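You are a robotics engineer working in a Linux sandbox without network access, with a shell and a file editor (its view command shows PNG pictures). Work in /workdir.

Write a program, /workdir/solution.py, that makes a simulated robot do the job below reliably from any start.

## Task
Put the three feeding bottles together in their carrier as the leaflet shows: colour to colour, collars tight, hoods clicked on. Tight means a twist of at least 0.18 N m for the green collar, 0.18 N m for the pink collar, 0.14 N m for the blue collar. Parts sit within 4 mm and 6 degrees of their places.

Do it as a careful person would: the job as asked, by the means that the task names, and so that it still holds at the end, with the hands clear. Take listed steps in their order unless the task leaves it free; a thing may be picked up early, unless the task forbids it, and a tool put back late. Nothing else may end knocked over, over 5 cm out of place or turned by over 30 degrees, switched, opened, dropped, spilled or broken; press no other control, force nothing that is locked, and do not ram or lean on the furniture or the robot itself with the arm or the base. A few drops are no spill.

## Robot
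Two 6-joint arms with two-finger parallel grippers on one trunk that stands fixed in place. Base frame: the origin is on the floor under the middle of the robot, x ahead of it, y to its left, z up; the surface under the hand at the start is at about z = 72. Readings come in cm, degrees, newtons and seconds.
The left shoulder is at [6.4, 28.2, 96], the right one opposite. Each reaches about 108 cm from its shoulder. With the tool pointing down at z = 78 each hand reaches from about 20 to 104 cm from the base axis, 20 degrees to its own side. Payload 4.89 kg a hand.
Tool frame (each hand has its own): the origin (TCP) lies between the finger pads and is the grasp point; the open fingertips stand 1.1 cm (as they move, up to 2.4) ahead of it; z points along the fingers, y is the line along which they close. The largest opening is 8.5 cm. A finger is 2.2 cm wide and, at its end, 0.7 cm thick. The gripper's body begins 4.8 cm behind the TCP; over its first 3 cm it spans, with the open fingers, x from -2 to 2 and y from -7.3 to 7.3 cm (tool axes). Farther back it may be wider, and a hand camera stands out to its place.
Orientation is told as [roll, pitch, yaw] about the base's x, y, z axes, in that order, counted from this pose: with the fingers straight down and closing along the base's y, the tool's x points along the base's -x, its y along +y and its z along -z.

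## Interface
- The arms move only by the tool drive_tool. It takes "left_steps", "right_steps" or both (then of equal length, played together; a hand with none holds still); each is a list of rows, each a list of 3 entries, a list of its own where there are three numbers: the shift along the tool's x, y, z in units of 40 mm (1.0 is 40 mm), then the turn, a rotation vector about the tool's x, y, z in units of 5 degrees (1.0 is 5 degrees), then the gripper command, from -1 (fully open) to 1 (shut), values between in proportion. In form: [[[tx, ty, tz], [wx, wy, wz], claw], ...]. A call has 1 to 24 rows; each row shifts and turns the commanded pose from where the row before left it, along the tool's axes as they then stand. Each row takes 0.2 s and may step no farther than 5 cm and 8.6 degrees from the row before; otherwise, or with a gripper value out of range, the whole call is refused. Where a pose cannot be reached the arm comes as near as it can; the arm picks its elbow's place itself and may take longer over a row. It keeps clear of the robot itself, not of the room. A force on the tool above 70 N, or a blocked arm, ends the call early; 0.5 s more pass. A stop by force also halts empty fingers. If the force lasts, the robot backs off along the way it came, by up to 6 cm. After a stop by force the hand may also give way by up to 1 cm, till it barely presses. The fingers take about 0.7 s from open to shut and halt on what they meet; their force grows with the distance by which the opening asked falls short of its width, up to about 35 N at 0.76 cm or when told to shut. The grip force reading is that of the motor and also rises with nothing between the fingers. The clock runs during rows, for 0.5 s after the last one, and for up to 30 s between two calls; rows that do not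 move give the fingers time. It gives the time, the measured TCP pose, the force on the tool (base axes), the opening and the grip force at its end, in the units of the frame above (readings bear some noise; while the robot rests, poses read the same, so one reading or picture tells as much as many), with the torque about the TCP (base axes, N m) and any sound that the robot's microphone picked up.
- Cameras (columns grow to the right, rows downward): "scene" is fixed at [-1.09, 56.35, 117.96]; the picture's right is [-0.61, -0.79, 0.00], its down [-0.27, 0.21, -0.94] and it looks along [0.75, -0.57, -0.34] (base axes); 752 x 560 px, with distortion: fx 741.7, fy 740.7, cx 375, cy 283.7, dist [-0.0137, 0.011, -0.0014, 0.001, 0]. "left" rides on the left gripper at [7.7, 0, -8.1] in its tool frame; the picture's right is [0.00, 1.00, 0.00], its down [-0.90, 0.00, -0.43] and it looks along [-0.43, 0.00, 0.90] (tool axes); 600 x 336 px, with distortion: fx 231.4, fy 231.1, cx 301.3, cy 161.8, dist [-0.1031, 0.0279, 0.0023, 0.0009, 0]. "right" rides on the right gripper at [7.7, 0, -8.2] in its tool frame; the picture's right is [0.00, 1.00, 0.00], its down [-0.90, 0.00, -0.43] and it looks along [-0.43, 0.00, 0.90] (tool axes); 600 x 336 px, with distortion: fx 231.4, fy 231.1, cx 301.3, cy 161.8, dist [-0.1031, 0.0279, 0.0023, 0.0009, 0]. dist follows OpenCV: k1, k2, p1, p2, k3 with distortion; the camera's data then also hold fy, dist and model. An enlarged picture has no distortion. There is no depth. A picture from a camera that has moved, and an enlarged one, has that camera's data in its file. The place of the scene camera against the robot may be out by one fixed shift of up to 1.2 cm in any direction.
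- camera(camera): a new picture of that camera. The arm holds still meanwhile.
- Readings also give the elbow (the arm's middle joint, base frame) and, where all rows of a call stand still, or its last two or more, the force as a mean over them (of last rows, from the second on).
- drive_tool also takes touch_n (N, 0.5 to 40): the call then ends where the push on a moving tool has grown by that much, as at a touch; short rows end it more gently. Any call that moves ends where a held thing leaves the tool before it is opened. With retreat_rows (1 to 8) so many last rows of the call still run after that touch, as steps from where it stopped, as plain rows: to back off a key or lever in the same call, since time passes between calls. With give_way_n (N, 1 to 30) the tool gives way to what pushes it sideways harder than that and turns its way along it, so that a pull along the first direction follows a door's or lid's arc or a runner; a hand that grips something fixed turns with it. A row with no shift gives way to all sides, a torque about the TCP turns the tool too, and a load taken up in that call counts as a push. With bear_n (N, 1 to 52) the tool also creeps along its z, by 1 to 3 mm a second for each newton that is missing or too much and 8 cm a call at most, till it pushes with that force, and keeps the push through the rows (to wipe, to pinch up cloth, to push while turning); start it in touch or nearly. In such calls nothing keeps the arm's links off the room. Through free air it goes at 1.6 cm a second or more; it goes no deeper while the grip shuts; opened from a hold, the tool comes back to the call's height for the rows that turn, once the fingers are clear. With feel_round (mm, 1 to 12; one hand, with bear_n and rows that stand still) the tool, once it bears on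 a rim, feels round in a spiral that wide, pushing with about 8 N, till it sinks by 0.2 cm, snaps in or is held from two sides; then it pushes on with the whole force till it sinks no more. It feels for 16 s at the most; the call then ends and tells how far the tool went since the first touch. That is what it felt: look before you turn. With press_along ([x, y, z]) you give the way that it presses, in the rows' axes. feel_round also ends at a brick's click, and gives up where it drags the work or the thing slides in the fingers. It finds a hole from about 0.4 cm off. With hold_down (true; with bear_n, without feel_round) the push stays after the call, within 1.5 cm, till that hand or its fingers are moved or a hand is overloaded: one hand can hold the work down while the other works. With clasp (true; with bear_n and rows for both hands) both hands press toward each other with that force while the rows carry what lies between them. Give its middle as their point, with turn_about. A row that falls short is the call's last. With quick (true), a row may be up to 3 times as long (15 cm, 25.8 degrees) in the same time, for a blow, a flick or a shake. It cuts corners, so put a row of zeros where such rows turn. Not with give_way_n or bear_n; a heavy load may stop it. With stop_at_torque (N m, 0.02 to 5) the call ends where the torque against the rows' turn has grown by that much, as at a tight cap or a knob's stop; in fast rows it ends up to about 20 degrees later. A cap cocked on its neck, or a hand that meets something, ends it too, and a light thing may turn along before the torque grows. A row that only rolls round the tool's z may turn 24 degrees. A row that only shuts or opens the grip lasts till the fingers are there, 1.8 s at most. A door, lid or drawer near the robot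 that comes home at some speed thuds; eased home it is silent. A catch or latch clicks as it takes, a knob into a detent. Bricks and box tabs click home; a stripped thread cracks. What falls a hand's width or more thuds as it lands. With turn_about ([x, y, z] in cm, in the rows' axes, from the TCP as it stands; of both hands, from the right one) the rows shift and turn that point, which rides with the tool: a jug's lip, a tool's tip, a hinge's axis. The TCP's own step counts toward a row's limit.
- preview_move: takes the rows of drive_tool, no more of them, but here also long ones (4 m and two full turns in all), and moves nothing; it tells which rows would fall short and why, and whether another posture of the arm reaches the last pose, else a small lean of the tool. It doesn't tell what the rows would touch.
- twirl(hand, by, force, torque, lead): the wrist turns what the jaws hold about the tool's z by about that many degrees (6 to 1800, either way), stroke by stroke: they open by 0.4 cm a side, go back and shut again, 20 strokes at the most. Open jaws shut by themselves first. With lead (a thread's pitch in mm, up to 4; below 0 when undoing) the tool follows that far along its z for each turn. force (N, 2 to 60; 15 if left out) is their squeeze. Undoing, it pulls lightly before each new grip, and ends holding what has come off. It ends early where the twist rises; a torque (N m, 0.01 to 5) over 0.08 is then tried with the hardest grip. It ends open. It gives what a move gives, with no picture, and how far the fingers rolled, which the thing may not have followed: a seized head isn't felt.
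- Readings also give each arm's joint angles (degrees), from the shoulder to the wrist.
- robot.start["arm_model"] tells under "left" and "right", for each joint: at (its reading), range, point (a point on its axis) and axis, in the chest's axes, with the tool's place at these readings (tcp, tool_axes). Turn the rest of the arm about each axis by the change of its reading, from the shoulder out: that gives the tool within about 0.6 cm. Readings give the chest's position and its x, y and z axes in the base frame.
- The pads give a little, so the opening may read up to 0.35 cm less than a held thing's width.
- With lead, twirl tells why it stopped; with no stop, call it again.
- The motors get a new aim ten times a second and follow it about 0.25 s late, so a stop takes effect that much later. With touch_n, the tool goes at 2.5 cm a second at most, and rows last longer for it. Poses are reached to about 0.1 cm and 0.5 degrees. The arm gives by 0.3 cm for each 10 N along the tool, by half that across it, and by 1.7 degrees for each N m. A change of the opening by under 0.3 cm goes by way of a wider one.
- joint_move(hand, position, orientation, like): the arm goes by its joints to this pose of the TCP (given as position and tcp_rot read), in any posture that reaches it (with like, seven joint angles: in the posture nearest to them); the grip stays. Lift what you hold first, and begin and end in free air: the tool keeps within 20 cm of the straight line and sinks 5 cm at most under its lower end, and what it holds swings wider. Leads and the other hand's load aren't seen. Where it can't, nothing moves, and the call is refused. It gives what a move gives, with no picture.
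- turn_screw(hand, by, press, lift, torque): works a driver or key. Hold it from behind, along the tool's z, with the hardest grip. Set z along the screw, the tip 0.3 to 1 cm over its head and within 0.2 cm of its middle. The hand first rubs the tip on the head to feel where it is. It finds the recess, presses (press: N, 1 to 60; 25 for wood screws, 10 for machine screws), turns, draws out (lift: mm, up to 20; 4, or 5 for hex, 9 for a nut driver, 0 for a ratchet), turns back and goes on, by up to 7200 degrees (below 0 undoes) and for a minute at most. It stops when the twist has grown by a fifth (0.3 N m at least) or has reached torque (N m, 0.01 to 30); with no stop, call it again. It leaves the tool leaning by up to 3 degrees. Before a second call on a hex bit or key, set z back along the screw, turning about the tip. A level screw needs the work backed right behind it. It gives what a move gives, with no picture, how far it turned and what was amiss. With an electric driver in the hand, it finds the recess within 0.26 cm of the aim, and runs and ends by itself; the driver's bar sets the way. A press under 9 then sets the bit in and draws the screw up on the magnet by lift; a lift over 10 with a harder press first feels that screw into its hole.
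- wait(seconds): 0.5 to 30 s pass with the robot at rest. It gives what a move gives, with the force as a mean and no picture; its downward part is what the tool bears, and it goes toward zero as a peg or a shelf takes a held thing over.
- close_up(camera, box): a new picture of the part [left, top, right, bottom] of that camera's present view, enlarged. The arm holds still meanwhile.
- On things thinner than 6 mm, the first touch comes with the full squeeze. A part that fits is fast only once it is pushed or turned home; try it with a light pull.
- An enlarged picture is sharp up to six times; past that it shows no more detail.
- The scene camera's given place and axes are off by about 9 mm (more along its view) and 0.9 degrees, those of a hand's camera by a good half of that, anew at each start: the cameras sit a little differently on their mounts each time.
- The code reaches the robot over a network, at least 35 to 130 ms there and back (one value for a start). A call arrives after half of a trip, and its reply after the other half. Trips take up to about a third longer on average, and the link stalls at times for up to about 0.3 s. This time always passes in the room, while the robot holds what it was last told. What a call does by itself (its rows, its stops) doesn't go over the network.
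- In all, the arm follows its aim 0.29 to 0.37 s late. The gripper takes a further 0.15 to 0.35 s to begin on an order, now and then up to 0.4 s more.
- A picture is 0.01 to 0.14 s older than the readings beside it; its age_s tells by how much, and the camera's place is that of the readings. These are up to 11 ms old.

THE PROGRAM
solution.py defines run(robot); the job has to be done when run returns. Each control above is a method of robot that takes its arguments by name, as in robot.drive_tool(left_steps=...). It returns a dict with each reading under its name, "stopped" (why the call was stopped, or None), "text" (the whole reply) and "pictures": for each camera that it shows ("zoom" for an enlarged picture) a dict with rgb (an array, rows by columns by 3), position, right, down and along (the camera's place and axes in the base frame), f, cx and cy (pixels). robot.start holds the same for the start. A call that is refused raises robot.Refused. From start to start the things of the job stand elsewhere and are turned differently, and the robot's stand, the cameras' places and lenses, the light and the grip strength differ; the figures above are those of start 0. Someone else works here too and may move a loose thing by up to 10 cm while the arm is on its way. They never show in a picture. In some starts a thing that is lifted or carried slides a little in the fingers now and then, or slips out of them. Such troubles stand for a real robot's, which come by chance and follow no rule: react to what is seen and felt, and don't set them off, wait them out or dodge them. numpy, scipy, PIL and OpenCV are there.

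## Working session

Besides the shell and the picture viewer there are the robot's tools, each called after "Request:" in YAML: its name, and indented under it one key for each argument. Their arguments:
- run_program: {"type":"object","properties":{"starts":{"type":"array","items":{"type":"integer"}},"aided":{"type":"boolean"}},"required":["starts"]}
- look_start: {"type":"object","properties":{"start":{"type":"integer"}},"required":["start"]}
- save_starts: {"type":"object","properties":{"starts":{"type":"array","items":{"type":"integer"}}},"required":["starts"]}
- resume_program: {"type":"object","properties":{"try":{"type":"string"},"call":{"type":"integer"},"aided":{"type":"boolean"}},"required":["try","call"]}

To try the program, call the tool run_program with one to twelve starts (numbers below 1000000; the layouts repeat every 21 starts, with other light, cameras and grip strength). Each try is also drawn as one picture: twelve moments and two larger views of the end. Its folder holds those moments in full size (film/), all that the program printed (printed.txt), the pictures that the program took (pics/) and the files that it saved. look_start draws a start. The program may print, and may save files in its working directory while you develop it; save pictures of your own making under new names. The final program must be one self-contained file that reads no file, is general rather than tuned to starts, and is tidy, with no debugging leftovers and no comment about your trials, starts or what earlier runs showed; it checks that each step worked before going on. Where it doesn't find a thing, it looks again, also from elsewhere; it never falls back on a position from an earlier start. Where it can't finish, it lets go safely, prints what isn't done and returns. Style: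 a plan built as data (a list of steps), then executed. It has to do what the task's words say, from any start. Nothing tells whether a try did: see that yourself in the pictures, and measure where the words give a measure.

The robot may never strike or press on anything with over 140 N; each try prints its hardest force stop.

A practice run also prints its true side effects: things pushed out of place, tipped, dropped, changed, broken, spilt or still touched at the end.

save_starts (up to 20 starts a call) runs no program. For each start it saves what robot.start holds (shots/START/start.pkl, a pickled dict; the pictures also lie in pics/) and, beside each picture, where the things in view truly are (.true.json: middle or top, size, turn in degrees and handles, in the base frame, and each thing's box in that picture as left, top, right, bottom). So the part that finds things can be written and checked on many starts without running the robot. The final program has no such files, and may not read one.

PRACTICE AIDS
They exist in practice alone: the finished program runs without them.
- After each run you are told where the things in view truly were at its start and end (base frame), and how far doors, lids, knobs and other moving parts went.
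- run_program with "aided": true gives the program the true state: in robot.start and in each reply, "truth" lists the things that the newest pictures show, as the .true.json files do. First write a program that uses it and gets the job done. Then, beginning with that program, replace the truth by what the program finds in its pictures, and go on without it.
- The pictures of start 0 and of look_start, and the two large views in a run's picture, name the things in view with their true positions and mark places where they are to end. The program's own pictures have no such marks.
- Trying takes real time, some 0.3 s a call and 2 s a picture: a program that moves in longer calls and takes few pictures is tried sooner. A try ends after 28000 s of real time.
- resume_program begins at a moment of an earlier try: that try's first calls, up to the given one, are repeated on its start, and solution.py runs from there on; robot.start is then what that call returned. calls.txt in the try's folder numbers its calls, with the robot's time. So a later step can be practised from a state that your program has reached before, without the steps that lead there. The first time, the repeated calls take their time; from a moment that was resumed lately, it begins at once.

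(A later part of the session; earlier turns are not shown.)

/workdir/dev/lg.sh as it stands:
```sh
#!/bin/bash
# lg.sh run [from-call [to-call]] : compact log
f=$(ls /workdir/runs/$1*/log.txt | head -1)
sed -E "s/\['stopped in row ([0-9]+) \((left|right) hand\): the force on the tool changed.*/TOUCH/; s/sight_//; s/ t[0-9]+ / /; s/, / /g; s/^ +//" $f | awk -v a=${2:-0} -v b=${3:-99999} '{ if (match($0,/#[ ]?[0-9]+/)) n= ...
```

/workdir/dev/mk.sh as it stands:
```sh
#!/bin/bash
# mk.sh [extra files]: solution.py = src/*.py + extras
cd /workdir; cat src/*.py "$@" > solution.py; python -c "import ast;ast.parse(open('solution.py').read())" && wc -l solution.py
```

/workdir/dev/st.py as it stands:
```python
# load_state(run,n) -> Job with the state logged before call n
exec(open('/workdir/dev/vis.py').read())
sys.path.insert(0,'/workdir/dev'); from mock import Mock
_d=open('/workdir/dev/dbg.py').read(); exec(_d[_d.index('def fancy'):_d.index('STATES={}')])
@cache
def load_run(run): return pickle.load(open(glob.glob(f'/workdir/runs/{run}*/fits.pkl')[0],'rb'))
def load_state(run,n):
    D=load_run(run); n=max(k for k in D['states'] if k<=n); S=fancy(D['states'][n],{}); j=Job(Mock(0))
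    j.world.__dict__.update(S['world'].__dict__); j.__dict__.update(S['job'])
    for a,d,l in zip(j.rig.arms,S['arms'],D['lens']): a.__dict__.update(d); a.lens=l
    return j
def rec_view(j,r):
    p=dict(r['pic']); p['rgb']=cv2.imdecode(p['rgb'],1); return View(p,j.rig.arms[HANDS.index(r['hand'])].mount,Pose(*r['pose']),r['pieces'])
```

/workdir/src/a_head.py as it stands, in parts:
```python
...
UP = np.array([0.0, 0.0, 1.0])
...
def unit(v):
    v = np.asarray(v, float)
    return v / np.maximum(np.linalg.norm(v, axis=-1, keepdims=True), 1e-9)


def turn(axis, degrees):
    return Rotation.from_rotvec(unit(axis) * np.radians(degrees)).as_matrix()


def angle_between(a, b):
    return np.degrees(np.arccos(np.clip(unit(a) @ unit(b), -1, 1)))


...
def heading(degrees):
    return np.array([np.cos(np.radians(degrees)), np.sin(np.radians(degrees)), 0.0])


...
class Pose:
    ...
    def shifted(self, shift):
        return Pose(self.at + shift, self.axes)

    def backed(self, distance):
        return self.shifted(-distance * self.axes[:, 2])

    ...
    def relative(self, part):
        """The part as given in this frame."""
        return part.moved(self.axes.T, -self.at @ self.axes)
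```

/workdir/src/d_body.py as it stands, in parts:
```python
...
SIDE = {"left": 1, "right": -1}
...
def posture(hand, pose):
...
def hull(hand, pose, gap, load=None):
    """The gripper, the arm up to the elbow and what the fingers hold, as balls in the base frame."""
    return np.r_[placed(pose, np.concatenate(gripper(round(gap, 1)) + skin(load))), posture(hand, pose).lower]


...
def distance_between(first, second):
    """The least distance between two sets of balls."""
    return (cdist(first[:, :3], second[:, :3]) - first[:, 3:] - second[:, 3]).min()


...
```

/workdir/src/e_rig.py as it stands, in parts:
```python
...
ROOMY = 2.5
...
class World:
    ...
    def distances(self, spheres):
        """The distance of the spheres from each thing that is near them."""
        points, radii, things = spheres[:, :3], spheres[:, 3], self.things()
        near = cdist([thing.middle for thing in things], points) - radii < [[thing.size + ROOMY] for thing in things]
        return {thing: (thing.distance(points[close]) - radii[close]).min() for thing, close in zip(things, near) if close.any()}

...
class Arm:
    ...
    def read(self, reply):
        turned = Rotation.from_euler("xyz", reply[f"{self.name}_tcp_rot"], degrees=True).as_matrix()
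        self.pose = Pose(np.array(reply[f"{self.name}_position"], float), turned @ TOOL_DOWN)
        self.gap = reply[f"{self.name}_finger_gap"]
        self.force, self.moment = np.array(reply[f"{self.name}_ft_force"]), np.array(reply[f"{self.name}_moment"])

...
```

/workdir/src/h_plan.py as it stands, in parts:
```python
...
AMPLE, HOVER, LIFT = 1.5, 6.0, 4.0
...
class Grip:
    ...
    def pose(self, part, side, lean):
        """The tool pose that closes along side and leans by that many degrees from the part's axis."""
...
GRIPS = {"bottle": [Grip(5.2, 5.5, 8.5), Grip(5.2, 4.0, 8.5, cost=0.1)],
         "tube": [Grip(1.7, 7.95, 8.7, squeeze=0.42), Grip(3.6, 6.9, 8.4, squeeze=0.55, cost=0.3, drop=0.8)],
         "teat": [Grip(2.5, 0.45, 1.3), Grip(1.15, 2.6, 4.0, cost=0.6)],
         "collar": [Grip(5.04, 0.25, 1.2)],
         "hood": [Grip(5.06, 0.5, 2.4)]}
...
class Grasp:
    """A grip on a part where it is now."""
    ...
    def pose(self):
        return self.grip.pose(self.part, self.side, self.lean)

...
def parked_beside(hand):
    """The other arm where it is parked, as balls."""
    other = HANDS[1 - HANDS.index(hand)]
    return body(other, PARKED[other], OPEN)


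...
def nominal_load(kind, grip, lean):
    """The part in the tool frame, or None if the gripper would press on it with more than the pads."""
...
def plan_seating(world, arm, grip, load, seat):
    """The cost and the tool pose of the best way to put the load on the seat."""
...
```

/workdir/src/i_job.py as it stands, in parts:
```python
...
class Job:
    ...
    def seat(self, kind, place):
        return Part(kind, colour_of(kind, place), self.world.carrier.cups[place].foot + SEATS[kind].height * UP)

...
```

Request:
run_program:
  starts: [9,10,11,12,14,15,3,8]
  aided: true

```text
start 9: the program ran to its end; ended at 1332 s after 756 calls; force stops 0; side effects: none; picture: runs/020_start9/film.png
truly, at the start (base frame, cm): green feeding bottle middle [49.1, 27.4, 77.6], turned -129.0 degrees; vent tube middle [35.5, -2.3, 76.3], turned 130.0 degrees; teat middle [49.8, 18.4, 75.0], turned -178.0 degrees; pink feeding bottle middle [76.8, 13.1, 74.6], turned 91.0 degrees; vent tube middle [56.5, 27.6, 76.3], turned -95.0 degrees; teat middle [36.6, -40.1, 74.0], turned -101.0 degrees; blue feeding bottle middle [60.4, 6.3, 78.6], turned 17.0 degrees; vent tube middle [68.3, -6.6, 73.7], turned -149.0 degrees; teat middle [36.0, -17.6, 74.0], turned -134.0 degrees; green collar middle [52.8, -38.5, 74.0], turned -114.0 degrees; green hood middle [36.2, -49.3, 75.0], turned -12.0 degrees; pink collar middle [49.2, -47.9, 74.0], turned 79.0 degrees; pink hood middle [45.1, -7.2, 75.5], turned -27.0 degrees; blue collar middle [44.5, -15.9, 74.0], turned 0.0 degrees; blue hood middle [66.8, -47.7, 75.5], turned 140.0 degrees; bottle leaflet middle [82.1, -16.5, 85.3], turned -90.0 degrees
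truly, at the end (base frame, cm): green feeding bottle middle [59.6, -4.8, 79.2], turned -157.0 degrees; teat middle [59.7, -4.8, 87.1], turned 153.0 degrees; pink feeding bottle middle [59.6, -13.1, 79.2], turned 4.0 degrees; teat middle [59.7, -21.3, 87.1], turned -89.0 degrees; blue feeding bottle middle [59.7, -21.2, 79.2], turned -31.0 degrees; teat middle [59.6, -13.0, 87.1], turned -135.0 degrees; green collar middle [59.6, -4.8, 84.7], turned 158.0 degrees; green hood middle [59.6, -4.8, 87.5], turned 45.0 degrees; pink collar middle [59.6, -13.1, 84.7], turned 104.0 degrees; pink hood middle [59.6, -13.1, 87.5], turned 4.0 degrees; blue collar middle [59.7, -21.2, 84.7], turned -57.0 degrees; blue hood middle [59.7, -21.2, 87.5], turned 90.0 degrees
Trying to put the bottle at the pink mark: there is no way to bring the pink bottle to its place.
Trying to put the tube at the green mark: the white tube has left the fingers.
All three bottles are put together.

start 10: the program ran to its end; ended at 244 s after 133 calls; force stops 0; side effects: none; picture: runs/020_start10/film.png
truly, at the start (base frame, cm): green feeding bottle middle [47.4, -6.0, 78.6], turned -38.0 degrees; vent tube middle [49.3, 5.4, 74.2], turned -171.0 degrees; teat middle [35.5, 14.0, 74.0], turned -56.0 degrees; pink feeding bottle middle [75.7, 14.0, 74.6], turned 87.0 degrees; vent tube middle [53.9, 14.8, 74.2], turned -108.0 degrees; teat middle [54.3, -41.5, 75.0], turned 78.0 degrees; blue feeding bottle middle [47.5, 26.7, 77.6], turned 156.0 degrees; vent tube middle [38.9, -14.2, 73.7], turned 68.0 degrees; teat middle [61.4, -32.1, 75.0], turned 113.0 degrees; green collar middle [37.7, -35.6, 73.8], turned -2.0 degrees; green hood middle [45.5, -25.6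, 75.5], turned -6.0 degrees; pink collar middle [48.3, -51.0, 73.7], turned -78.0 degrees; pink hood middle [36.7, -28.1, 75.1], turned 115.0 degrees; blue collar middle [61.9, -53.4, 73.0], turned 135.0 degrees; blue hood middle [66.0, -40.4, 75.5], turned 16.0 degrees; bottle leaflet middle [83.3, -11.4, 85.3], turned -90.0 degrees
truly, at the end (base frame, cm): green feeding bottle middle [59.4, -4.9, 79.2], turned -8.0 degrees; vent tube middle [49.3, 5.4, 74.2], turned -171.0 degrees; teat middle [35.5, 14.0, 74.0], turned -56.0 degrees; pink feeding bottle middle [75.7, 14.0, 74.6], turned 87.0 degrees; vent tube middle [53.9, 14.8, 74.2], turned -108.0 degrees; teat middle [54.3, -41.5, 75.0], turned 78.0 degrees; blue feeding bottle middle [59.5, -21.2, 79.2], turned 111.0 degrees; vent tube middle [38.9, -14.2, 73.7], turned 68.0 degrees; teat middle [61.4, -32.1, 75.0], turned 113.0 degrees; green collar middle [37.7, -35.6, 73.8], turned -2.0 degrees; green hood middle [45.5, -25.6, 75.5], turned -6.0 degrees; pink collar middle [48.3, -51.0, 73.7], turned -78.0 degrees; pink hood middle [36.7, -28.1, 75.1], turned 115.0 degrees; blue collar middle [61.9, -53.4, 73.0], turned 135.0 degrees; blue hood middle [66.0, -40.4, 75.5], turned 16.0 degrees
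Trying to put the bottle at the pink mark: there is no way to bring the pink bottle to its place.
Trying to put the bottle at the pink mark: there is no way to bring the pink bottle to its place.
Trying to put the bottle at the pink mark: there is no way to bring the pink bottle to its place.
Trying to put the bottle at the pink mark: there is no way to bring the pink bottle to its place.
Trying to put the bottle at the pink mark: there is no way to bring the pink bottle to its place.
Trying to put the bottle at the pink mark: there is no way to bring the pink bottle to its place.
Trying to put the bottle at the pink mark: there is no way to bring the pink bottle to its place.
Trying to put the bottle at the pink mark: there is no way to bring the pink bottle to its place.
Not done: put the bottle at the pink mark; put the tube at the green mark; put the tube at the pink mark; put the tube at the blue mark; put the teat at the green mark; put the teat at the pink mark; put the teat at the blue mark; put the collar at the green mark; put the collar at the pink mark; put the collar at the blue mark; tighten the collar at the green mark; tighten the collar at the pink mark; tighten the collar at the blue mark; put the hood at the green mark; put the hood at the pink mark; put the hood at the blue mark

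start 11: the program ran to its end; ended at 1216 s after 698 calls; force stops 0; side effects: none; picture: runs/020_start11/film.png
truly, at the start (base frame, cm): green feeding bottle middle [66.3, 21.7, 78.6], turned 178.0 degrees; vent tube middle [53.1, 43.8, 76.3], turned -10.0 degrees; teat middle [42.6, 7.9, 75.0], turned -173.0 degrees; pink feeding bottle middle [58.7, 27.1, 78.6], turned 125.0 degrees; vent tube middle [50.4, 30.4, 74.2], turned 34.0 degrees; teat middle [37.1, 28.2, 74.6], turned 13.0 degrees; blue feeding bottle middle [68.3, 35.3, 78.6], turned -16.0 degrees; vent tube middle [48.0, 1.7, 74.2], turned -94.0 degrees; teat middle [62.3, -22.2, 75.0], turned -67.0 degrees; green collar middle [68.0, -31.4, 74.0], turned 144.0 degrees; green hood middle [54.0, -32.6, 75.5], turned -122.0 degrees; pink collar middle [36.0, -23.0, 73.0], turned 40.0 degrees; pink hood middle [43.0, -31.5, 75.5], turned -111.0 degrees; blue collar middle [36.6, -11.6, 73.6], turned 90.0 degrees; blue hood middle [46.2, -21.9, 75.5], turned 9.0 degrees; bottle carrier middle [58.9, 2.0, 74.9], turned -90.0 degrees
truly, at the end (base frame, cm): green feeding bottle middle [59.4, 10.1, 79.2], turned 163.0 degrees; pink feeding bottle middle [59.5, 1.9, 79.2], turned 78.0 degrees; teat middle [59.5, -6.4, 87.1], turned 10.0 degrees; blue feeding bottle middle [59.5, -6.3, 79.2], turned -57.0 degrees; green collar middle [59.4, 10.1, 84.7], turned 127.0 degrees; green hood middle [59.4, 10.1, 87.5], turned -108.0 degrees; pink collar middle [59.5, 1.9, 84.7], turned 60.0 degrees; pink hood middle [59.5, 1.9, 87.5], turned -61.0 degrees; blue collar middle [59.5, -6.3, 84.7], turned 71.0 degrees; blue hood middle [59.5, -6.3, 87.5], turned 60.0 degrees
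All three bottles are put together.

start 12: the program ran to its end; ended at 320 s after 221 calls; force stops 0; side effects: bottles blue is still touched; picture: runs/020_start12/film.png
truly, at the start (base frame, cm): green feeding bottle middle [65.0, 18.1, 78.6], turned 130.0 degrees; vent tube middle [64.5, 38.1, 76.3], turned -177.0 degrees; teat middle [48.1, 35.6, 74.5], turned 58.0 degrees; pink feeding bottle middle [51.2, 17.8, 78.6], turned -62.0 degrees; vent tube middle [52.5, 2.3, 74.2], turned 156.0 degrees; teat middle [46.3, -14.0, 74.5], turned -158.0 degrees; blue feeding bottle middle [85.9, 26.8, 74.6], turned 88.0 degrees; vent tube middle [70.5, 35.8, 76.3], turned -58.0 degrees; teat middle [46.9, -27.7, 74.6], turned -57.0 degrees; green collar middle [47.3, -5.3, 73.7], turned -18.0 degrees; green hood middle [66.5, -35.0, 75.5], turned -90.0 degrees; pink collar middle [56.7, -37.3, 74.0], turned 77.0 degrees; pink hood middle [72.5, -26.0, 75.5], turned -54.0 degrees; blue collar middle [54.1, -13.8, 74.0], turned 170.0 degrees; blue hood middle [73.8, -39.0, 75.5], turned 18.0 degrees; bottle carrier middle [68.9, -3.0, 74.9], turned -90.0 degrees
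truly, at the end (base frame, cm): green feeding bottle middle [69.4, 5.2, 79.2], turned 115.0 degrees; vent tube middle [64.5, 38.1, 76.3], turned -177.0 degrees; teat middle [48.1, 35.6, 74.5], turned 58.0 degrees; pink feeding bottle middle [69.5, -3.1, 79.2], turned -3.0 degrees; vent tube middle [52.5, 2.3, 74.2], turned 156.0 degrees; teat middle [46.3, -14.0, 74.5], turned -158.0 degrees; blue feeding bottle middle [69.6, -15.7, 94.7], turned 153.0 degrees; vent tube middle [70.5, 35.8, 76.3], turned -58.0 degrees; teat middle [46.9, -27.7, 74.6], turned -57.0 degrees; green collar middle [47.3, -5.3, 73.7], turned -18.0 degrees; green hood middle [66.5, -35.0, 75.5], turned -90.0 degrees; pink collar middle [56.7, -37.3, 74.0], turned 77.0 degrees; pink hood middle [72.5, -26.0, 75.5], turned -54.0 degrees; blue collar middle [54.1, -13.8, 74.0], turned 170.0 degrees; blue hood middle [73.8, -39.0, 75.5], turned 18.0 degrees; bottle carrier middle [68.8, -3.0, 74.9], turned -90.0 degrees
Trying to put the bottle at the blue mark: there is no way to bring the blue bottle to its place.
Trying to put the bottle at the blue mark: the left hand fell short.
Trying to put the bottle at the blue mark: the left hand fell short.
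Trying to put the bottle at the blue mark: the left hand fell short.
Trying to put the bottle at the blue mark: the left hand fell short.
Trying to put the bottle at the blue mark: the left hand fell short.
Trying to put the bottle at the blue mark: the left hand fell short.
Trying to put the bottle at the blue mark: the left hand fell short.
Trying to get the hands clear: the left hand fell short.
Trying to get the hands clear: the left hand fell short.
Trying to get the hands clear: the left hand fell short.
Not done: put the bottle at the blue mark; put the tube at the green mark; put the tube at the pink mark; put the tube at the blue mark; put the teat at the green mark; put the teat at the pink mark; put the teat at the blue mark; put the collar at the green mark; put the collar at the pink mark; put the collar at the blue mark; tighten the collar at the green mark; tighten the collar at the pink mark; tighten the collar at the blue mark; put the hood at the green mark; put the hood at the pink mark; put the hood at the blue mark

start 14: the program ran to its end; ended at 1337 s after 729 calls; force stops 0; side effects: none; picture: runs/020_start14/film.png
truly, at the start (base frame, cm): green feeding bottle middle [41.5, 43.3, 77.6], turned 151.0 degrees; vent tube middle [47.5, 31.9, 74.2], turned 104.0 degrees; teat middle [39.0, 14.8, 75.0], turned -114.0 degrees; pink feeding bottle middle [68.2, 38.1, 78.6], turned -84.0 degrees; vent tube middle [41.7, 3.2, 74.2], turned 0.0 degrees; teat middle [36.8, -13.9, 74.5], turned 11.0 degrees; blue feeding bottle middle [64.3, 21.6, 78.6], turned 37.0 degrees; vent tube middle [55.1, 43.9, 76.3], turned 165.0 degrees; teat middle [48.8, 26.1, 75.0], turned -135.0 degrees; green collar middle [43.5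, -6.4, 74.0], turned -27.0 degrees; green hood middle [64.3, -31.9, 75.5], turned -116.0 degrees; pink collar middle [56.2, -35.8, 73.8], turned 12.0 degrees; pink hood middle [54.9, -22.1, 75.5], turned -135.0 degrees; blue collar middle [44.1, -30.7, 74.0], turned 68.0 degrees; blue hood middle [64.8, -17.1, 75.5], turned -175.0 degrees; bottle carrier middle [58.9, 2.0, 74.9], turned -90.0 degrees
truly, at the end (base frame, cm): green feeding bottle middle [59.6, 10.1, 79.2], turned 136.0 degrees; pink feeding bottle middle [59.6, 1.9, 79.2], turned -131.0 degrees; vent tube middle [59.6, -6.2, 81.6], turned 102.0 degrees; teat middle [59.6, -6.2, 87.1], turned 13.0 degrees; blue feeding bottle middle [59.6, -6.2, 79.2], turned -3.0 degrees; teat middle [59.6, 10.0, 87.1], turned -137.0 degrees; green collar middle [59.6, 10.1, 84.7], turned -60.0 degrees; green hood middle [59.6, 10.1, 87.5], turned -100.0 degrees; pink collar middle [59.6, 1.9, 84.7], turned 111.0 degrees; pink hood middle [59.6, 1.9, 87.5], turned -180.0 degrees; blue collar middle [59.6, -6.2, 84.7], turned -7.0 degrees; blue hood middle [59.6, -6.2, 87.5], turned 105.0 degrees
Trying to put the collar at the blue mark: the blue collar is not where it was.
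All three bottles are put together.

start 15: the program ran to its end; ended at 430 s after 258 calls; force stops 0; side effects: none; picture: runs/020_start15/film.png
truly, at the start (base frame, cm): green feeding bottle middle [53.1, 27.4, 77.6], turned 8.0 degrees; vent tube middle [38.0, 1.4, 76.3], turned 42.0 degrees; teat middle [49.1, -26.0, 75.0], turned 5.0 degrees; pink feeding bottle middle [56.8, 16.8, 78.6], turned -123.0 degrees; vent tube middle [64.3, 26.2, 76.3], turned -105.0 degrees; teat middle [48.8, -17.1, 75.0], turned -77.0 degrees; blue feeding bottle middle [39.8, 27.8, 77.6], turned -60.0 degrees; vent tube middle [41.6, 8.6, 74.2], turned 4.0 degrees; teat middle [44.6, -7.6, 75.0], turned 95.0 degrees; green collar middle [37.9, -25.6, 73.8], turned -161.0 degrees; green hood middle [36.5, -49.8, 75.0], turned 171.0 degrees; pink collar middle [44.6, -39.0, 74.0], turned 68.0 degrees; pink hood middle [52.2, -45.0, 75.5], turned -166.0 degrees; blue collar middle [37.4, -12.1, 73.7], turned 95.0 degrees; blue hood middle [63.6, -48.2, 75.5], turned 113.0 degrees; bottle leaflet middle [82.9, -11.4, 85.3], turned -95.0 degrees
truly, at the end (base frame, cm): green feeding bottle middle [59.4, -4.8, 79.2], turned -22.0 degrees; vent tube middle [59.5, -13.0, 81.6], turned 12.0 degrees; teat middle [49.1, -26.0, 75.0], turned 5.0 degrees; pink feeding bottle middle [59.5, -12.9, 79.2], turned -168.0 degrees; vent tube middle [59.4, -4.7, 81.6], turned -135.0 degrees; teat middle [48.8, -17.1, 75.0], turned -77.0 degrees; blue feeding bottle middle [59.5, -21.1, 79.2], turned -99.0 degrees; vent tube middle [41.6, 8.6, 74.2], turned 4.0 degrees; teat middle [60.6, 17.3, 75.0], turned 82.0 degrees; green collar middle [37.9, -25.6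, 73.8], turned -161.0 degrees; green hood middle [36.5, -49.8, 75.0], turned 171.0 degrees; pink collar middle [44.6, -39.0, 74.0], turned 68.0 degrees; pink hood middle [52.2, -45.0, 75.5], turned -166.0 degrees; blue collar middle [37.3, -12.1, 73.7], turned 95.0 degrees; blue hood middle [63.6, -48.2, 75.5], turned 113.0 degrees
Trying to put the tube at the blue mark: there is no way to bring the white tube to its place.
Trying to put the tube at the blue mark: there is no way to bring the white tube to its place.
Trying to put the tube at the blue mark: there is no way to bring the white tube to its place.
Trying to put the tube at the blue mark: there is no way to bring the white tube to its place.
Trying to put the tube at the blue mark: there is no way to bring the white tube to its place.
Trying to put the tube at the blue mark: there is no way to bring the white tube to its place.
Trying to put the tube at the blue mark: there is no way to bring the white tube to its place.
Trying to put the tube at the blue mark: there is no way to bring the white tube to its place.
Not done: put the tube at the blue mark; put the teat at the green mark; put the teat at the pink mark; put the teat at the blue mark; put the collar at the green mark; put the collar at the pink mark; put the collar at the blue mark; tighten the collar at the green mark; tighten the collar at the pink mark; tighten the collar at the blue mark; put the hood at the green mark; put the hood at the pink mark; put the hood at the blue mark

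start 3: the program ran to its end; ended at 1222 s after 709 calls; force stops 0; side effects: none; picture: runs/020_start3/film.png
truly, at the start (base frame, cm): green feeding bottle middle [62.3, 19.8, 78.6], turned 98.0 degrees; vent tube middle [57.3, 27.4, 76.3], turned -164.0 degrees; teat middle [30.9, -20.4, 74.0], turned 62.0 degrees; pink feeding bottle middle [38.2, -4.2, 78.6], turned 167.0 degrees; vent tube middle [31.2, -3.0, 76.3], turned -170.0 degrees; teat middle [64.7, -19.0, 74.7], turned 172.0 degrees; blue feeding bottle middle [43.9, 28.9, 77.6], turned 175.0 degrees; vent tube middle [35.7, 27.5, 76.3], turned -24.0 degrees; teat middle [31.6, 5.6, 74.5], turned 147.0 degrees; green collar middle [39.4, -13.4, 74.0], turned -82.0 degrees; green hood middle [42.5, -53.0, 75.0], turned 94.0 degrees; pink collar middle [32.4, -45.1, 73.7], turned -121.0 degrees; pink hood middle [53.6, -53.6, 74.5], turned 129.0 degrees; blue collar middle [40.5, -24.2, 74.0], turned 135.0 degrees; blue hood middle [57.1, -32.0, 75.5], turned 98.0 degrees; bottle leaflet middle [78.5, -21.2, 85.3], turned -90.0 degrees
truly, at the end (base frame, cm): green feeding bottle middle [54.6, -4.9, 79.2], turned 71.0 degrees; pink feeding bottle middle [54.6, -13.1, 79.2], turned -145.0 degrees; blue feeding bottle middle [54.4, -21.3, 79.2], turned 129.0 degrees; teat middle [54.4, -21.3, 87.1], turned -78.0 degrees; green collar middle [54.6, -4.9, 84.7], turned 157.0 degrees; green hood middle [54.6, -4.9, 87.5], turned 45.0 degrees; pink collar middle [54.6, -13.1, 84.7], turned -78.0 degrees; pink hood middle [54.6, -13.1, 87.5], turned 104.0 degrees; blue collar middle [54.4, -21.3, 84.7], turned 78.0 degrees; blue hood middle [54.4, -21.3, 87.5], turned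 78.0 degrees
All three bottles are put together.

start 8: the program ran to its end; ended at 1196 s after 693 calls; force stops 0; side effects: none; picture: runs/020_start8/film.png
truly, at the start (base frame, cm): green feeding bottle middle [61.4, 11.8, 78.6], turned 124.0 degrees; vent tube middle [76.3, 17.3, 73.6], turned 87.0 degrees; teat middle [49.4, -21.4, 75.0], turned 118.0 degrees; pink feeding bottle middle [61.3, 32.4, 77.6], turned -122.0 degrees; vent tube middle [45.4, 12.7, 76.3], turned 23.0 degrees; teat middle [72.3, 9.2, 75.0], turned -64.0 degrees; blue feeding bottle middle [68.3, 24.1, 78.6], turned 93.0 degrees; vent tube middle [46.0, 23.7, 76.3], turned -74.0 degrees; teat middle [46.8, -7.6, 74.5], turned -107.0 degrees; green collar middle [49.4, -32.3, 74.0], turned -124.0 degrees; green hood middle [74.0, -29.8, 75.5], turned 48.0 degrees; pink collar middle [59.4, -39.0, 74.0], turned -35.0 degrees; pink hood middle [63.6, -26.5, 75.5], turned -100.0 degrees; blue collar middle [55.9, -9.8, 74.0], turned -145.0 degrees; blue hood middle [66.2, -48.0, 74.5], turned -166.0 degrees; bottle carrier middle [68.9, -8.0, 74.9], turned -90.0 degrees
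truly, at the end (base frame, cm): green feeding bottle middle [69.6, 0.1, 79.2], turned 96.0 degrees; teat middle [69.6, 0.0, 87.1], turned 40.0 degrees; pink feeding bottle middle [69.6, -8.1, 79.2], turned -169.0 degrees; teat middle [69.6, -8.1, 87.1], turned 6.0 degrees; blue feeding bottle middle [69.6, -16.2, 79.2], turned 47.0 degrees; vent tube middle [69.6, 0.0, 81.6], turned -105.0 degrees; teat middle [69.6, -16.2, 87.1], turned -110.0 degrees; green collar middle [69.6, 0.1, 84.7], turned -156.0 degrees; green hood middle [69.6, 0.1, 87.5], turned 15.0 degrees; pink collar middle [69.6, -8.1, 84.7], turned -131.0 degrees; pink hood middle [69.6, -8.1, 87.5], turned -180.0 degrees; blue collar middle [69.6, -16.2, 84.7], turned 24.0 degrees; blue hood middle [69.6, -16.2, 87.5], turned 148.0 degrees
All three bottles are put together.
```

```bash
cd /workdir && dev/lg.sh 020_start12 0 175 | tail -32; echo; dev/lg.sh 020_start9 0 290 | tail -62
```

```text
find_parts #72 bo0.88 bo0.59 bo0.58 ho0.79 co0.76 ho0.74 ho0.73 co0.73 co0.72 te0.68 te0.68 te0.65 tu0.55 tu0.50 tu0.46
>put #72 bottle green
loose #77 green bottle sc 0.35 d [0.0 0.01 -0.03] ERR [0.02 0.02 -0.03] tilt 0.0/0
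loose #79 green bottle sc 0.39 d [-0.0 -0.01 0.0] ERR [0.01 0.02 -0.03] tilt 0.0/0
close_on #84 left w5.2 gap 5.14 lean 0
standing #90 grey cup sc 0.37 d [-0.02 0.02 -0.0] 
load #92 gap 5.14 sc 0.58 change 0.12 ERR [-0.1 0.04 0.01] tilt 0.6/0
# 98 left {'touch_n': 8} [69.45 5.17 81.2] gap 5.14 F [1.1 0.0 0.5] M [-0.02 -0.08 0.02] TOUCH
lower #98 True short 0.05 off [-0.1 -0.03] F [1.1 0.0 0.5] gap 5.14
inspect #102 green bottle sc 0.55 d [-0.08 -0.04 -0.0] ERR [-0.01 -0.02 -0.01] tilt 0.1/0
>put #103 bottle pink
loose #106 pink bottle sc 0.42 d [-0.05 -0.01 -0.02] ERR [-0.01 -0.0 -0.03] tilt 0.0/0
loose #108 pink bottle sc 0.45 d [0.02 0.0 0.01] ERR [0.01 0.0 -0.02] tilt 0.0/0
close_on #112 left w5.2 gap 5.12 lean 0
standing #119 grey cup sc 0.37 d [-0.03 -0.02 -0.0] 
load #121 gap 5.12 sc 0.61 change 0.09 ERR [-0.05 0.03 0.04] tilt 0.1/0
# 128 left {'touch_n': 8} [69.45 -3.12 81.2] gap 5.12 F [0.4 0.6 0.8] M [0.02 -0.06 -0.01] TOUCH
lower #128 True short 0.04 off [-0.05 -0.07] F [0.4 0.6 0.8] gap 5.12
inspect #132 pink bottle sc 0.60 d [0.0 -0.06 -0.0] ERR [-0.03 0.03 -0.01] tilt 0.1/0
>put #133 bottle blue
TROUBLE #133 there is no way to bring the blue bottle to its place
>make_room #133
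loose #136 blue bottle sc 0.92 d [-0.09 0.02 -0.01] ERR [0.04 0.03 -0.03] tilt 89.4/90
loose #138 blue bottle sc 0.89 d [-0.02 -0.01 -0.02] ERR [0.02 0.03 -0.05] tilt 89.2/90
close_on #144 left w5.2 gap 5.13 lean -80
>set_aside #145
# 147 left {'touch_n': 3} [71.63 22.92 79.01] gap 5.07 F [0.8 -0.1 -0.6] M [-0.03 0.02 -0.01] TOUCH
>survey #149
find_parts #167 bo0.79 ho0.78 co0.76 co0.74 ho0.74 ho0.74 co0.72 te0.69 te0.68 te0.63 tu0.56 tu0.50 tu0.50
>put #167 bottle blue
loose #171 blue bottle sc 0.71 d [-0.05 0.02 -0.13] ERR [0.04 -0.03 -0.1] tilt 88.5/90
loose #173 blue bottle sc 0.70 d [-0.01 -0.02 0.05] ERR [0.03 -0.05 -0.05] tilt 89.7/90

load #91 gap 5.09 sc 0.55 change 0.15 ERR [-0.03 -0.05 0.01] tilt 0.5/0
# 97 left {'touch_n': 8} [59.7 -4.76 81.21] gap 5.09 F [0.3 -0.2 1.6] M [-0.05 -0.02 0.03] TOUCH
lower #97 True short 0.09 off [0.06 0.05] F [0.3 -0.2 1.6] gap 5.09
inspect #101 green bottle sc 0.54 d [0.14 0.0 0.06] ERR [-0.01 -0.06 0.05] tilt 0.4/0
>put #102 bottle pink
TROUBLE #102 there is no way to bring the pink bottle to its place
>make_room #102
loose #106 pink bottle sc 0.53 d [-0.17 0.04 0.02] ERR [0.04 -0.03 0.01] tilt 89.5/90
loose #108 pink bottle sc 0.53 d [-0.0 -0.0 -0.03] ERR [0.04 -0.04 -0.02] tilt 89.5/90
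close_on #111 left w5.2 gap 5.12 lean 70
>set_aside #112
# 115 left {'touch_n': 3} [45.17 -28.51 78.81] gap 5.12 F [-0.3 0.7 0.2] M [-0.07 0.05 0.01] TOUCH
>survey #117
find_parts #134 bo0.56 bo0.44 co0.74 co0.72 co0.71 ho0.71 ho0.70 ho0.70 te0.59 te0.52 tu0.51 te0.50 tu0.48 tu0.45
>put #134 bottle pink
loose #136 pink bottle sc 0.39 d [-0.01 -0.05 0.01] ERR [0.02 -0.05 0.08] tilt 0.0/0
loose #138 pink bottle sc 0.42 d [-0.01 0.01 0.01] ERR [0.01 -0.04 0.09] tilt 0.0/0
close_on #144 right w5.2 gap 5.13 lean 0
standing #150 grey cup sc 0.44 d [0.03 -0.06 -0.0] 
load #152 gap 5.13 sc 0.58 change 0.08 ERR [-0.07 0.0 0.09] tilt 0.1/0
# 155 right {'touch_n': 8} [59.68 -12.97 81.28] gap 5.13 F [-0.1 -0.9 0.0] M [0.02 0.0 -0.04] TOUCH
lower #155 True short 0.05 off [0.06 -0.03] F [-0.1 -0.9 0.0] gap 5.13
inspect #159 pink bottle sc 0.51 d [0.05 -0.0 0.01] ERR [0.03 0.01 0.0] tilt 0.5/0
>put #160 bottle blue
loose #164 blue bottle sc 0.22 d [0.01 -0.04 -0.04] ERR [0.06 0.05 -0.01] tilt 0.0/0
loose #166 blue bottle sc 0.26 d [-0.02 -0.01 -0.01] ERR [0.04 0.04 -0.01] tilt 0.0/0
close_on #172 left w5.2 gap 5.02 lean 0
standing #178 grey cup sc 0.38 d [0.04 -0.01 -0.0] 
load #180 gap 5.02 sc 0.57 change 0.07 ERR [0.02 0.0 0.04] tilt 0.2/0
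# 185 left {'touch_n': 8} [59.47 -21.12 81.17] gap 5.02 F [-0.1 -0.6 0.6] M [-0.03 -0.02 0.04] TOUCH
lower #185 True short 0.05 off [-0.09 -0.0] F [-0.1 -0.6 0.6] gap 5.02
inspect #189 blue bottle sc 0.57 d [-0.11 0.01 0.0] ERR [0.06 -0.02 -0.01] tilt 0.3/0
>put #190 tube green
loose #193 white tube sc 0.28 d [-0.01 -0.02 0.04] ERR [0.0 0.03 0.04] tilt 0.0/0
loose #195 white tube sc 0.17 d [0.01 -0.0 -0.06] ERR [0.01 0.03 -0.02] tilt 0.0/0
close_on #201 left w1.7 gap 1.64 lean 0
# 203 left {} [59.25 8.83 98.3] gap 1.3 F [-1.5 0.8 0.3] M [-0.11 -0.02 -0.03] ['heard: thud' 'stopped in row 11 (left hand): the held thing left the tool; the commanded pose is now the measured one']
TROUBLE #203 the white tube has left the fingers
>survey #203
find_parts #222 ho0.80 co0.73 co0.72 co0.71 ho0.70 ho0.69 te0.59 tu0.55 te0.53 te0.52 tu0.50 tu0.43
>put #222 tube green
loose #224 white tube sc 0.20 d [-0.0 0.02 0.02] ERR [0.0 0.02 0.11] tilt 0.0/0
loose #226 white tube sc 0.14 d [0.0 0.0 0.01] ERR [0.0 0.02 0.12] tilt 0.0/0
close_on #232 right w1.7 gap 1.64 lean 0
standing #238 green bottle sc 0.46 d [0.07 -0.01 0.0] ERR [-0.01 -0.03 -0.01] tilt 0.0/0
load #240 gap 1.64 sc 0.66 change 0.08 ERR [0.02 0.03 -0.0] tilt 0.6/0
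# 246 right {'touch_n': 5} [59.8 -4.69 87.73] gap 1.64 F [0.7 -0.5 0.5] M [-0.01 -0.02 0.01] TOUCH
lower #246 True short -0.03 off [0.07 -0.01] F [0.7 -0.5 0.5] gap 1.64
inspect #250 white tube sc 0.49 d [0.09 -0.03 -0.01] ERR [0.08 0.05 0.03] tilt 0.4/0
>put #252 tube pink
loose #256 white tube sc 0.38 d [-0.14 -0.04 -0.16] ERR [0.01 -0.03 -0.07] tilt 78.6/79
loose #258 white tube sc 0.43 d [0.0 0.01 0.03] ERR [0.01 -0.02 -0.04] tilt 78.8/79
close_on #262 left w1.7 gap 1.66 lean -60
standing #268 pink bottle sc 0.54 d [0.06 -0.01 0.0] ERR [0.05 -0.0 -0.01] tilt 0.0/0
load #270 gap 1.66 sc 0.61 change 0.79 ERR [0.08 -0.06 -0.02] tilt 5.0/4
load #273 gap 1.66 sc 0.60 change 0.01 ERR [0.02 -0.04 0.04] tilt 0.3/0
# 279 left {'touch_n': 5} [58.5 -12.32 87.45] gap 1.66 F [-0.9 0.0 0.4] M [-0.01 -0.01 0.03] TOUCH
lower #279 True short -0.08 off [-0.03 0.04] F [-0.9 0.0 0.4] gap 1.66
inspect #283 white tube sc 0.54 d [-0.04 0.07 -0.01] ERR [0.0 -0.03 0.03] tilt 0.2/0
>put #284 tube blue
loose #288 white tube sc 0.11 d [0.04 -0.15 -0.12] ERR [0.04 -0.04 -0.02] tilt 71.5/71
loose #290 white tube sc 0.09 d [0.0 0.01 0.01] ERR [0.04 -0.03 -0.01] tilt 71.4/71
```

```bash
cd /workdir && export OMP_NUM_THREADS=1; cat > dev/d1.py <<'EOF'
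# why is there no grasp?  run n kind place
exec(open('/workdir/dev/st.py').read())
run,n,kind,place=sys.argv[1:5]; j=load_state(run,int(n)); w=j.world; seat=j.seat(kind,place)
def why(arm,stands,work):
    sp=min(posture(arm.name,s[0]).spare for s in stands)
    if sp<4: return f'joint{sp:.0f}'
    S=np.concatenate([hull(arm.name,*s) for s in stands]); a=S[S[:,1]*SIDE[arm.name]<0]
    if len(a) and distance_between(a,parked_beside(arm.name))<ROOMY: return 'parked'
    d={t:v for t,v in w.distances(S).items() if t is not work}; t=min(d,key=d.get)
    return f'{t.kind}{d[t]:.1f}' if d[t]<=.08 else f'ok{d[t]:.1f}'
for part in [p for p in w.loose if p.name==seat.name]:
    print(part.name,part.middle,part.axis,part.tilt,'leaflet',w.fixed[-1].pose.at)
    level=unit(np.cross(part.axis,UP) if part.tilt>5 else heading(90))
    for grip,arm in product(GRIPS[kind],j.rig.arms):
        print(' ',grip.width,grip.low,arm.name)
        for lean in range(-150,151,10):
            if not nominal_load(kind,grip,lean): continue
            R=[]
            for spin in range(0,360,15):
                side=turn(part.axis,spin)@level
                if angle_between(turn(side,lean)@part.axis,UP)<65:
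                    g=Grasp(arm,part,grip,side,lean); P=g.pose
                    R.append(why(arm,[(P,grip.width),(P.shifted(LIFT*UP),grip.width,P.relative(part))]+[(P.backed(b),grip.wide) for b in np.linspace(0,g.depth+HOVER,5)],part))
            if R:
                c=plan_seating(w,arm,grip,nominal_load(kind,grip,lean),seat)[0]
                ok=[r for r in R if r.startswith('ok')]
                if ok or c<9: print('    lean',lean,'seat',round(c,2),ok[:4] or dict(Counter(r.rstrip('-0123456789.') for r in R)))
EOF
python dev/d1.py 020_start10 999 bottle pink; python dev/d1.py 020_start15 999 tube blue
```

```text
pink bottle [75.713 13.97  74.617] [ 0.998 -0.06  -0.009] 90.52419258127789 leaflet [ 80.703 -11.324  85.217]
  5.2 5.5 left
    lean -60 seat 0.31 {'joint': 9}
    lean -50 seat 0.31 {'joint': 7}
    lean -40 seat 0.65 {'joint': 7}
    lean -30 seat 0.1 {'joint': 5}
    lean 30 seat 0.14 {'joint': 5}
    lean 40 seat 0.77 {'joint': 7}
    lean 50 seat 0.44 {'joint': 7}
    lean 60 seat 0.45 {'joint': 9}
  5.2 5.5 right
    lean -60 seat 1.69 {'joint': 9}
    lean -50 seat 0.31 {'joint': 7}
    lean -40 seat 0.63 {'joint': 7}
    lean -30 seat 0.17 {'joint': 5}
    lean 30 seat 0.07 {'joint': 5}
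    lean 40 seat 0.71 {'joint': 7}
    lean 50 seat 0.81 {'joint': 7}
    lean 60 seat 2.29 {'joint': 9}
  5.2 4.0 left
    lean -60 seat 1.81 {'joint': 9}
    lean -50 seat 1.78 {'joint': 7}
    lean -40 seat 3.07 {'joint': 7}
    lean 40 seat 3.19 {'joint': 7}
    lean 50 seat 1.91 {'joint': 7}
    lean 60 seat 1.93 {'joint': 9}
  5.2 4.0 right
    lean -50 seat 1.78 {'joint': 7}
    lean -40 seat 3.05 {'joint': 7}
    lean 40 seat 3.5 {'joint': 7}
    lean 50 seat 2.28 {'joint': 7}
white tube [41.629  8.693 74.22 ] [ 0.032 -0.984  0.173] 80.0571305384681 leaflet [ 80.299 -11.176  85.249]
  1.7 7.95 left
    lean -80 seat 1.43 {'peg': 6, 'trunk': 3}
    lean -70 seat 0.01 {'tube': 1, 'peg': 6, 'trunk': 2}
    lean -60 seat 0.0 {'tube': 1, 'peg': 6, 'trunk': 2}
    lean -50 seat 0.0 {'tube': 1, 'peg': 6, 'parked': 2}
    lean -40 seat 0.0 {'bottle': 1, 'peg': 6, 'parked': 2}
    lean -30 seat 0.01 {'peg': 6, 'parked': 1}
    lean -20 seat 0.01 {'peg': 5}
    lean 20 seat 0.09 {'board': 3, 'joint': 2}
    lean 30 seat 0.08 {'peg': 5, 'joint': 1, 'parked': 1}
    lean 40 seat 0.08 {'peg': 5, 'joint': 2, 'parked': 1, 'bottle': 1}
    lean 50 seat 0.07 {'peg': 6, 'joint': 2, 'tube': 1}
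    lean 60 seat 0.12 {'peg': 6, 'trunk': 1, 'joint': 1, 'tube': 1}
    lean 70 seat 0.36 {'peg': 6, 'trunk': 2, 'tube': 1}
  1.7 7.95 right
    lean -80 seat 0.47 {'peg': 7, 'trunk': 2}
    lean -70 seat 0.09 {'tube': 1, 'peg': 6, 'trunk': 2}
    lean -60 seat 0.04 {'tube': 1, 'peg': 6, 'trunk': 2}
    lean -50 seat 0.05 {'tube': 1, 'peg': 6, 'trunk': 2}
    lean -40 seat 0.03 {'tube': 1, 'peg': 7, 'table': 1}
    lean -30 seat 0.01 {'peg': 7}
    lean -20 seat 0.01 {'peg': 5}
    lean 20 seat 0.01 {'board': 5}
    lean 30 seat 0.01 {'peg': 7}
    lean 40 seat 0.0 {'peg': 7, 'table': 1, 'tube': 1}
    lean 50 seat 0.01 {'peg': 6, 'trunk': 2, 'tube': 1}
    lean 60 seat 0.02 {'peg': 6, 'trunk': 2, 'tube': 1}
    lean 70 seat 0.02 {'peg': 6, 'trunk': 2, 'tube': 1}
    lean 80 seat 0.01 {'peg': 6, 'trunk': 2, 'tube': 1}
    lean 90 seat 0.0 {'peg': 6, 'trunk': 2, 'tube': 1}
  3.6 6.9 left
    lean -70 seat 0.02 {'tube': 1, 'board': 1, 'peg': 5, 'trunk': 2}
    lean -60 seat 0.01 {'tube': 1, 'board': 1, 'peg': 5, 'trunk': 2}
    lean -50 seat 0.01 {'tube': 1, 'board': 1, 'peg': 5, 'parked': 2}
    lean -40 seat 0.01 {'bottle': 1, 'board': 1, 'peg': 5, 'parked': 2}
    lean -30 seat 0.01 {'board': 1, 'peg': 5, 'parked': 1}
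    lean -20 seat 0.01 {'peg': 5}
    lean 20 seat 0.09 {'board': 3, 'joint': 2}
    lean 30 seat 0.09 {'peg': 4, 'joint': 1, 'parked': 1, 'board': 1}
    lean 40 seat 0.08 {'peg': 4, 'joint': 2, 'parked': 1, 'bottle': 1, 'board': 1}
    lean 50 seat 0.08 {'peg': 5, 'joint': 2, 'tube': 1, 'board': 1}
    lean 60 seat 0.12 {'peg': 5, 'trunk': 1, 'joint': 1, 'tube': 1, 'board': 1}
    lean 70 seat 0.57 {'peg': 5, 'trunk': 2, 'tube': 1, 'board': 1}
  3.6 6.9 right
    lean -80 seat 0.47 {'board': 2, 'peg': 5, 'trunk': 2}
    lean -70 seat 0.08 {'tube': 1, 'board': 1, 'peg': 5, 'trunk': 2}
    lean -60 seat 0.04 {'tube': 1, 'board': 1, 'peg': 5, 'trunk': 2}
    lean -50 seat 0.05 {'bottle': 1, 'board': 1, 'peg': 5, 'trunk': 2}
    lean -40 seat 0.03 {'tube': 1, 'board': 2, 'peg': 5, 'table': 1}
    lean -30 seat 0.02 {'board': 2, 'peg': 5}
    lean -20 seat 0.01 {'peg': 5}
    lean 20 seat 0.01 {'board': 5}
    lean 30 seat 0.01 {'peg': 5, 'board': 2}
    lean 40 seat 0.01 {'peg': 5, 'board': 2, 'table': 1, 'tube': 1}
    lean 50 seat 0.02 {'peg': 5, 'trunk': 2, 'bottle': 1, 'board': 1}
    lean 60 seat 0.03 {'peg': 5, 'trunk': 2, 'tube': 1, 'board': 1}
    lean 70 seat 0.02 {'peg': 5, 'trunk': 2, 'tube': 1, 'board': 1}
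    lean 80 seat 0.01 {'peg': 5, 'trunk': 2, 'tube': 1, 'board': 1}
    lean 90 seat 0.13 {'peg': 5, 'trunk': 2, 'board': 2}
```

```bash
cd /workdir && grep -n "" runs/020_start12/log.txt | sed -n 33,52p | cut -c1-420; grep -n -A1 "^ *1\(7[6-9]\|8[0-3]\)" runs/020_start12/calls.txt | cut -c1-300 | head -20; ls runs/020_start15/pics | wc -l;  ls runs/020_start15/pics | tail -12
```

```text
33:  close_on #179 t272 left w5.2 gap 5.14 lean -70
34:    # 181 left {} [69.49, -16.35, 95.53] gap 5.14 F [-0.6, -0.4, 0.0] M [0.04, -0.04, -0.01] ["left hand out of reach, approached as far as the arm can: row 20 (row 20: the arm would meet the robot's body;"]
35:    # 183 left {} [69.1, -16.06, 92.39] gap 5.14 F [-0.8, 0.2, -0.6] M [-0.03, -0.02, 0.01] ["left hand out of reach, approached as far as the arm can: row 1 (row 1: the arm would meet the robot's body; s"]
36:    # 184 left {} [69.1, -16.06, 92.39] gap 5.14 F [0.1, 0.6, -0.8] M [0.0, 0.02, 0.01] ["left hand out of reach, approached as far as the arm can: row 1 (row 1: the arm would meet the robot's body; s"]
37:    # 185 left {} [69.1, -16.06, 92.39] gap 5.14 F [-0.9, 0.1, 0.5] M [0.02, 0.0, -0.02] ["left hand out of reach, approached as far as the arm can: row 1 (row 1: the arm would meet the robot's body; s"]
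38:TROUBLE #185 the left hand fell short
39:>put #185 bottle blue
40:    # 186 left {} [69.1, -16.06, 92.39] gap 5.14 F [-0.5, -0.7, -0.1] M [-0.01, 0.03, 0.0] ["left hand out of reach, approached as far as the arm can: row 1 (row 1: the arm would meet the robot's body; s"]
41:    # 187 left {} [69.1, -16.06, 92.39] gap 5.14 F [-0.5, -0.1, -0.1] M [0.0, -0.03, -0.02] ["left hand out of reach, approached as far as the arm can: row 1 (row 1: the arm would meet the robot's body; s"]
42:    # 188 left {} [69.1, -16.06, 92.39] gap 5.14 F [0.1, 1.1, -0.9] M [-0.05, -0.02, 0.03] ["left hand out of reach, approached as far as the arm can: row 1 (row 1: the arm would meet the robot's body; s"]
43:    # 189 left {} [69.1, -16.06, 92.39] gap 5.14 F [0.4, -0.2, -1.0] M [0.01, -0.02, -0.01] ["left hand out of reach, approached as far as the arm can: row 1 (row 1: the arm would meet the robot's body; s"]
44:TROUBLE #189 the left hand fell short
45:>put #189 bottle blue
46:    # 190 left {} [69.1, -16.06, 92.39] gap 5.14 F [-0.2, -0.1, -0.7] M [0.04, 0.03, 0.0] ["left hand out of reach, approached as far as the arm can: row 1 (row 1: the arm would meet the robot's body; s"]
47:    # 191 left {} [69.1, -16.06, 92.39] gap 5.14 F [0.1, -0.2, 0.9] M [-0.01, 0.01, 0.01] ["left hand out of reach, approached as far as the arm can: row 1 (row 1: the arm would meet the robot's body; s"]
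48:    # 192 left {} [69.1, -16.06, 92.39] gap 5.14 F [0.2, -0.1, 0.1] M [0.0, -0.01, -0.01] ["left hand out of reach, approached as far as the arm can: row 1 (row 1: the arm would meet the robot's body; s"]
49:    # 193 left {} [69.1, -16.06, 92.39] gap 5.14 F [-0.3, 0.7, -0.2] M [0.01, -0.03, 0.0] ["left hand out of reach, approached as far as the arm can: row 1 (row 1: the arm would meet the robot's body; s"]
50:TROUBLE #193 the left hand fell short
51:>put #193 bottle blue
52:>set_aside #193
176:176 268.4 s drive_tool
177:177 269.4 s drive_tool
178:178 270.5 s drive_tool
179:179 271.8 s drive_tool
180:180 273.6 s drive_tool
181:181 279.4 s drive_tool
182:182 280.7 s drive_tool
183:183 281.6 s drive_tool
184-184 282.4 s drive_tool
224
277_left.json
277_left.png
280_left.json
280_left.png
283_right.json
283_right.png
285_right.json
285_right.png
287_right.json
287_right.png
289_right.json
289_right.png
```

View /workdir/runs/020_start12/film.png

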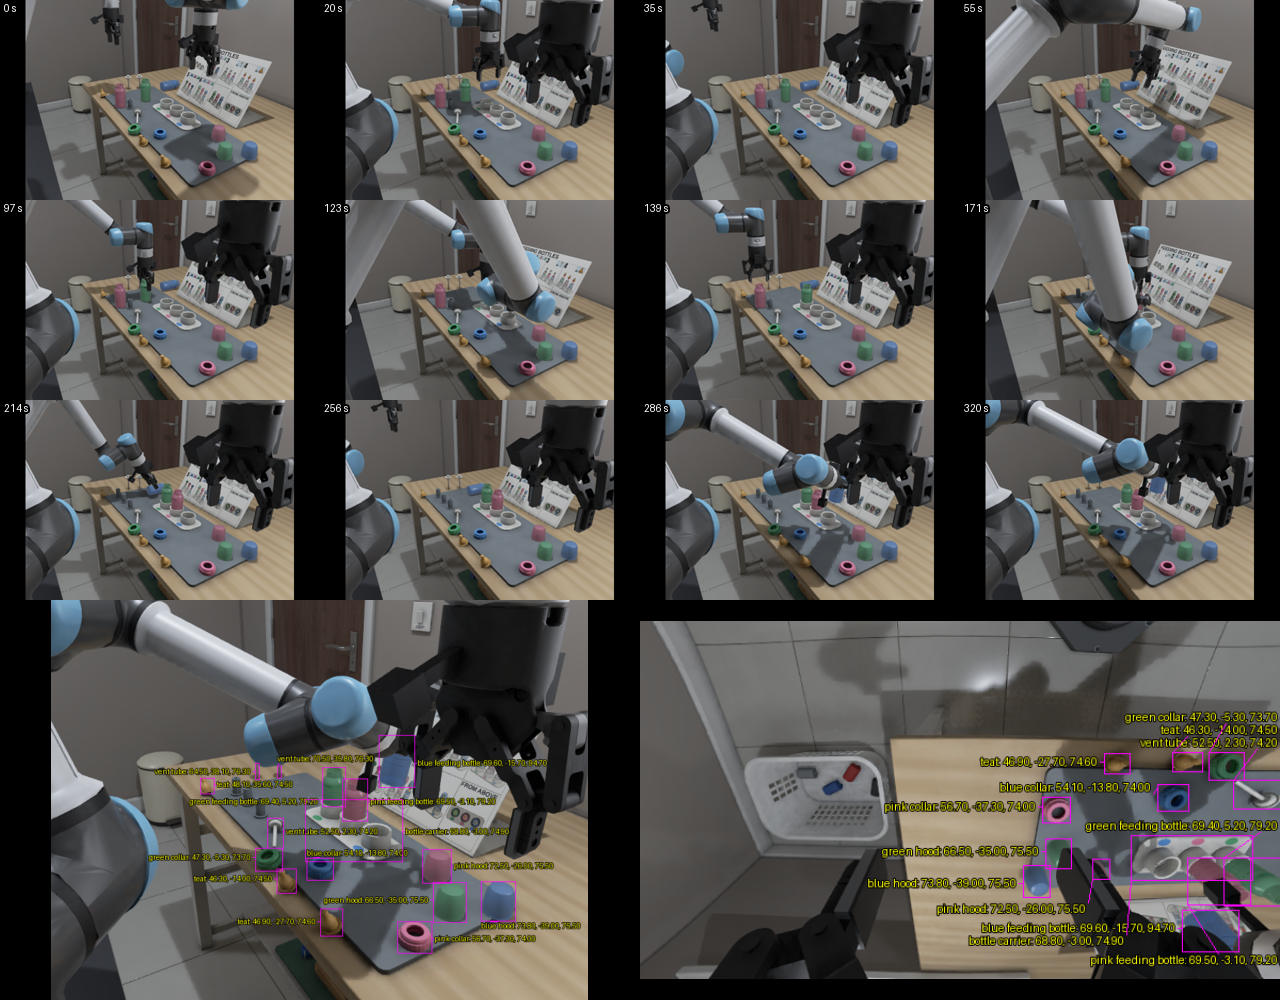

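```bash
cd /workdir && cat > dev/e9.py <<'EOF'

def run(robot):
    print(robot.start['text'])
    for name,row in dict(up=[0,0,-1],x=[1,0,0],mx=[-1,0,0],y=[0,1,0],my=[0,-1,0],z=[0,0,1]).items():
        print(name,robot.preview_move(left_steps=[[row,[0,0,0],1]])['text'][:400])
EOF
dev/mk.sh dev/e9.py
```

```text
1863 solution.py
```

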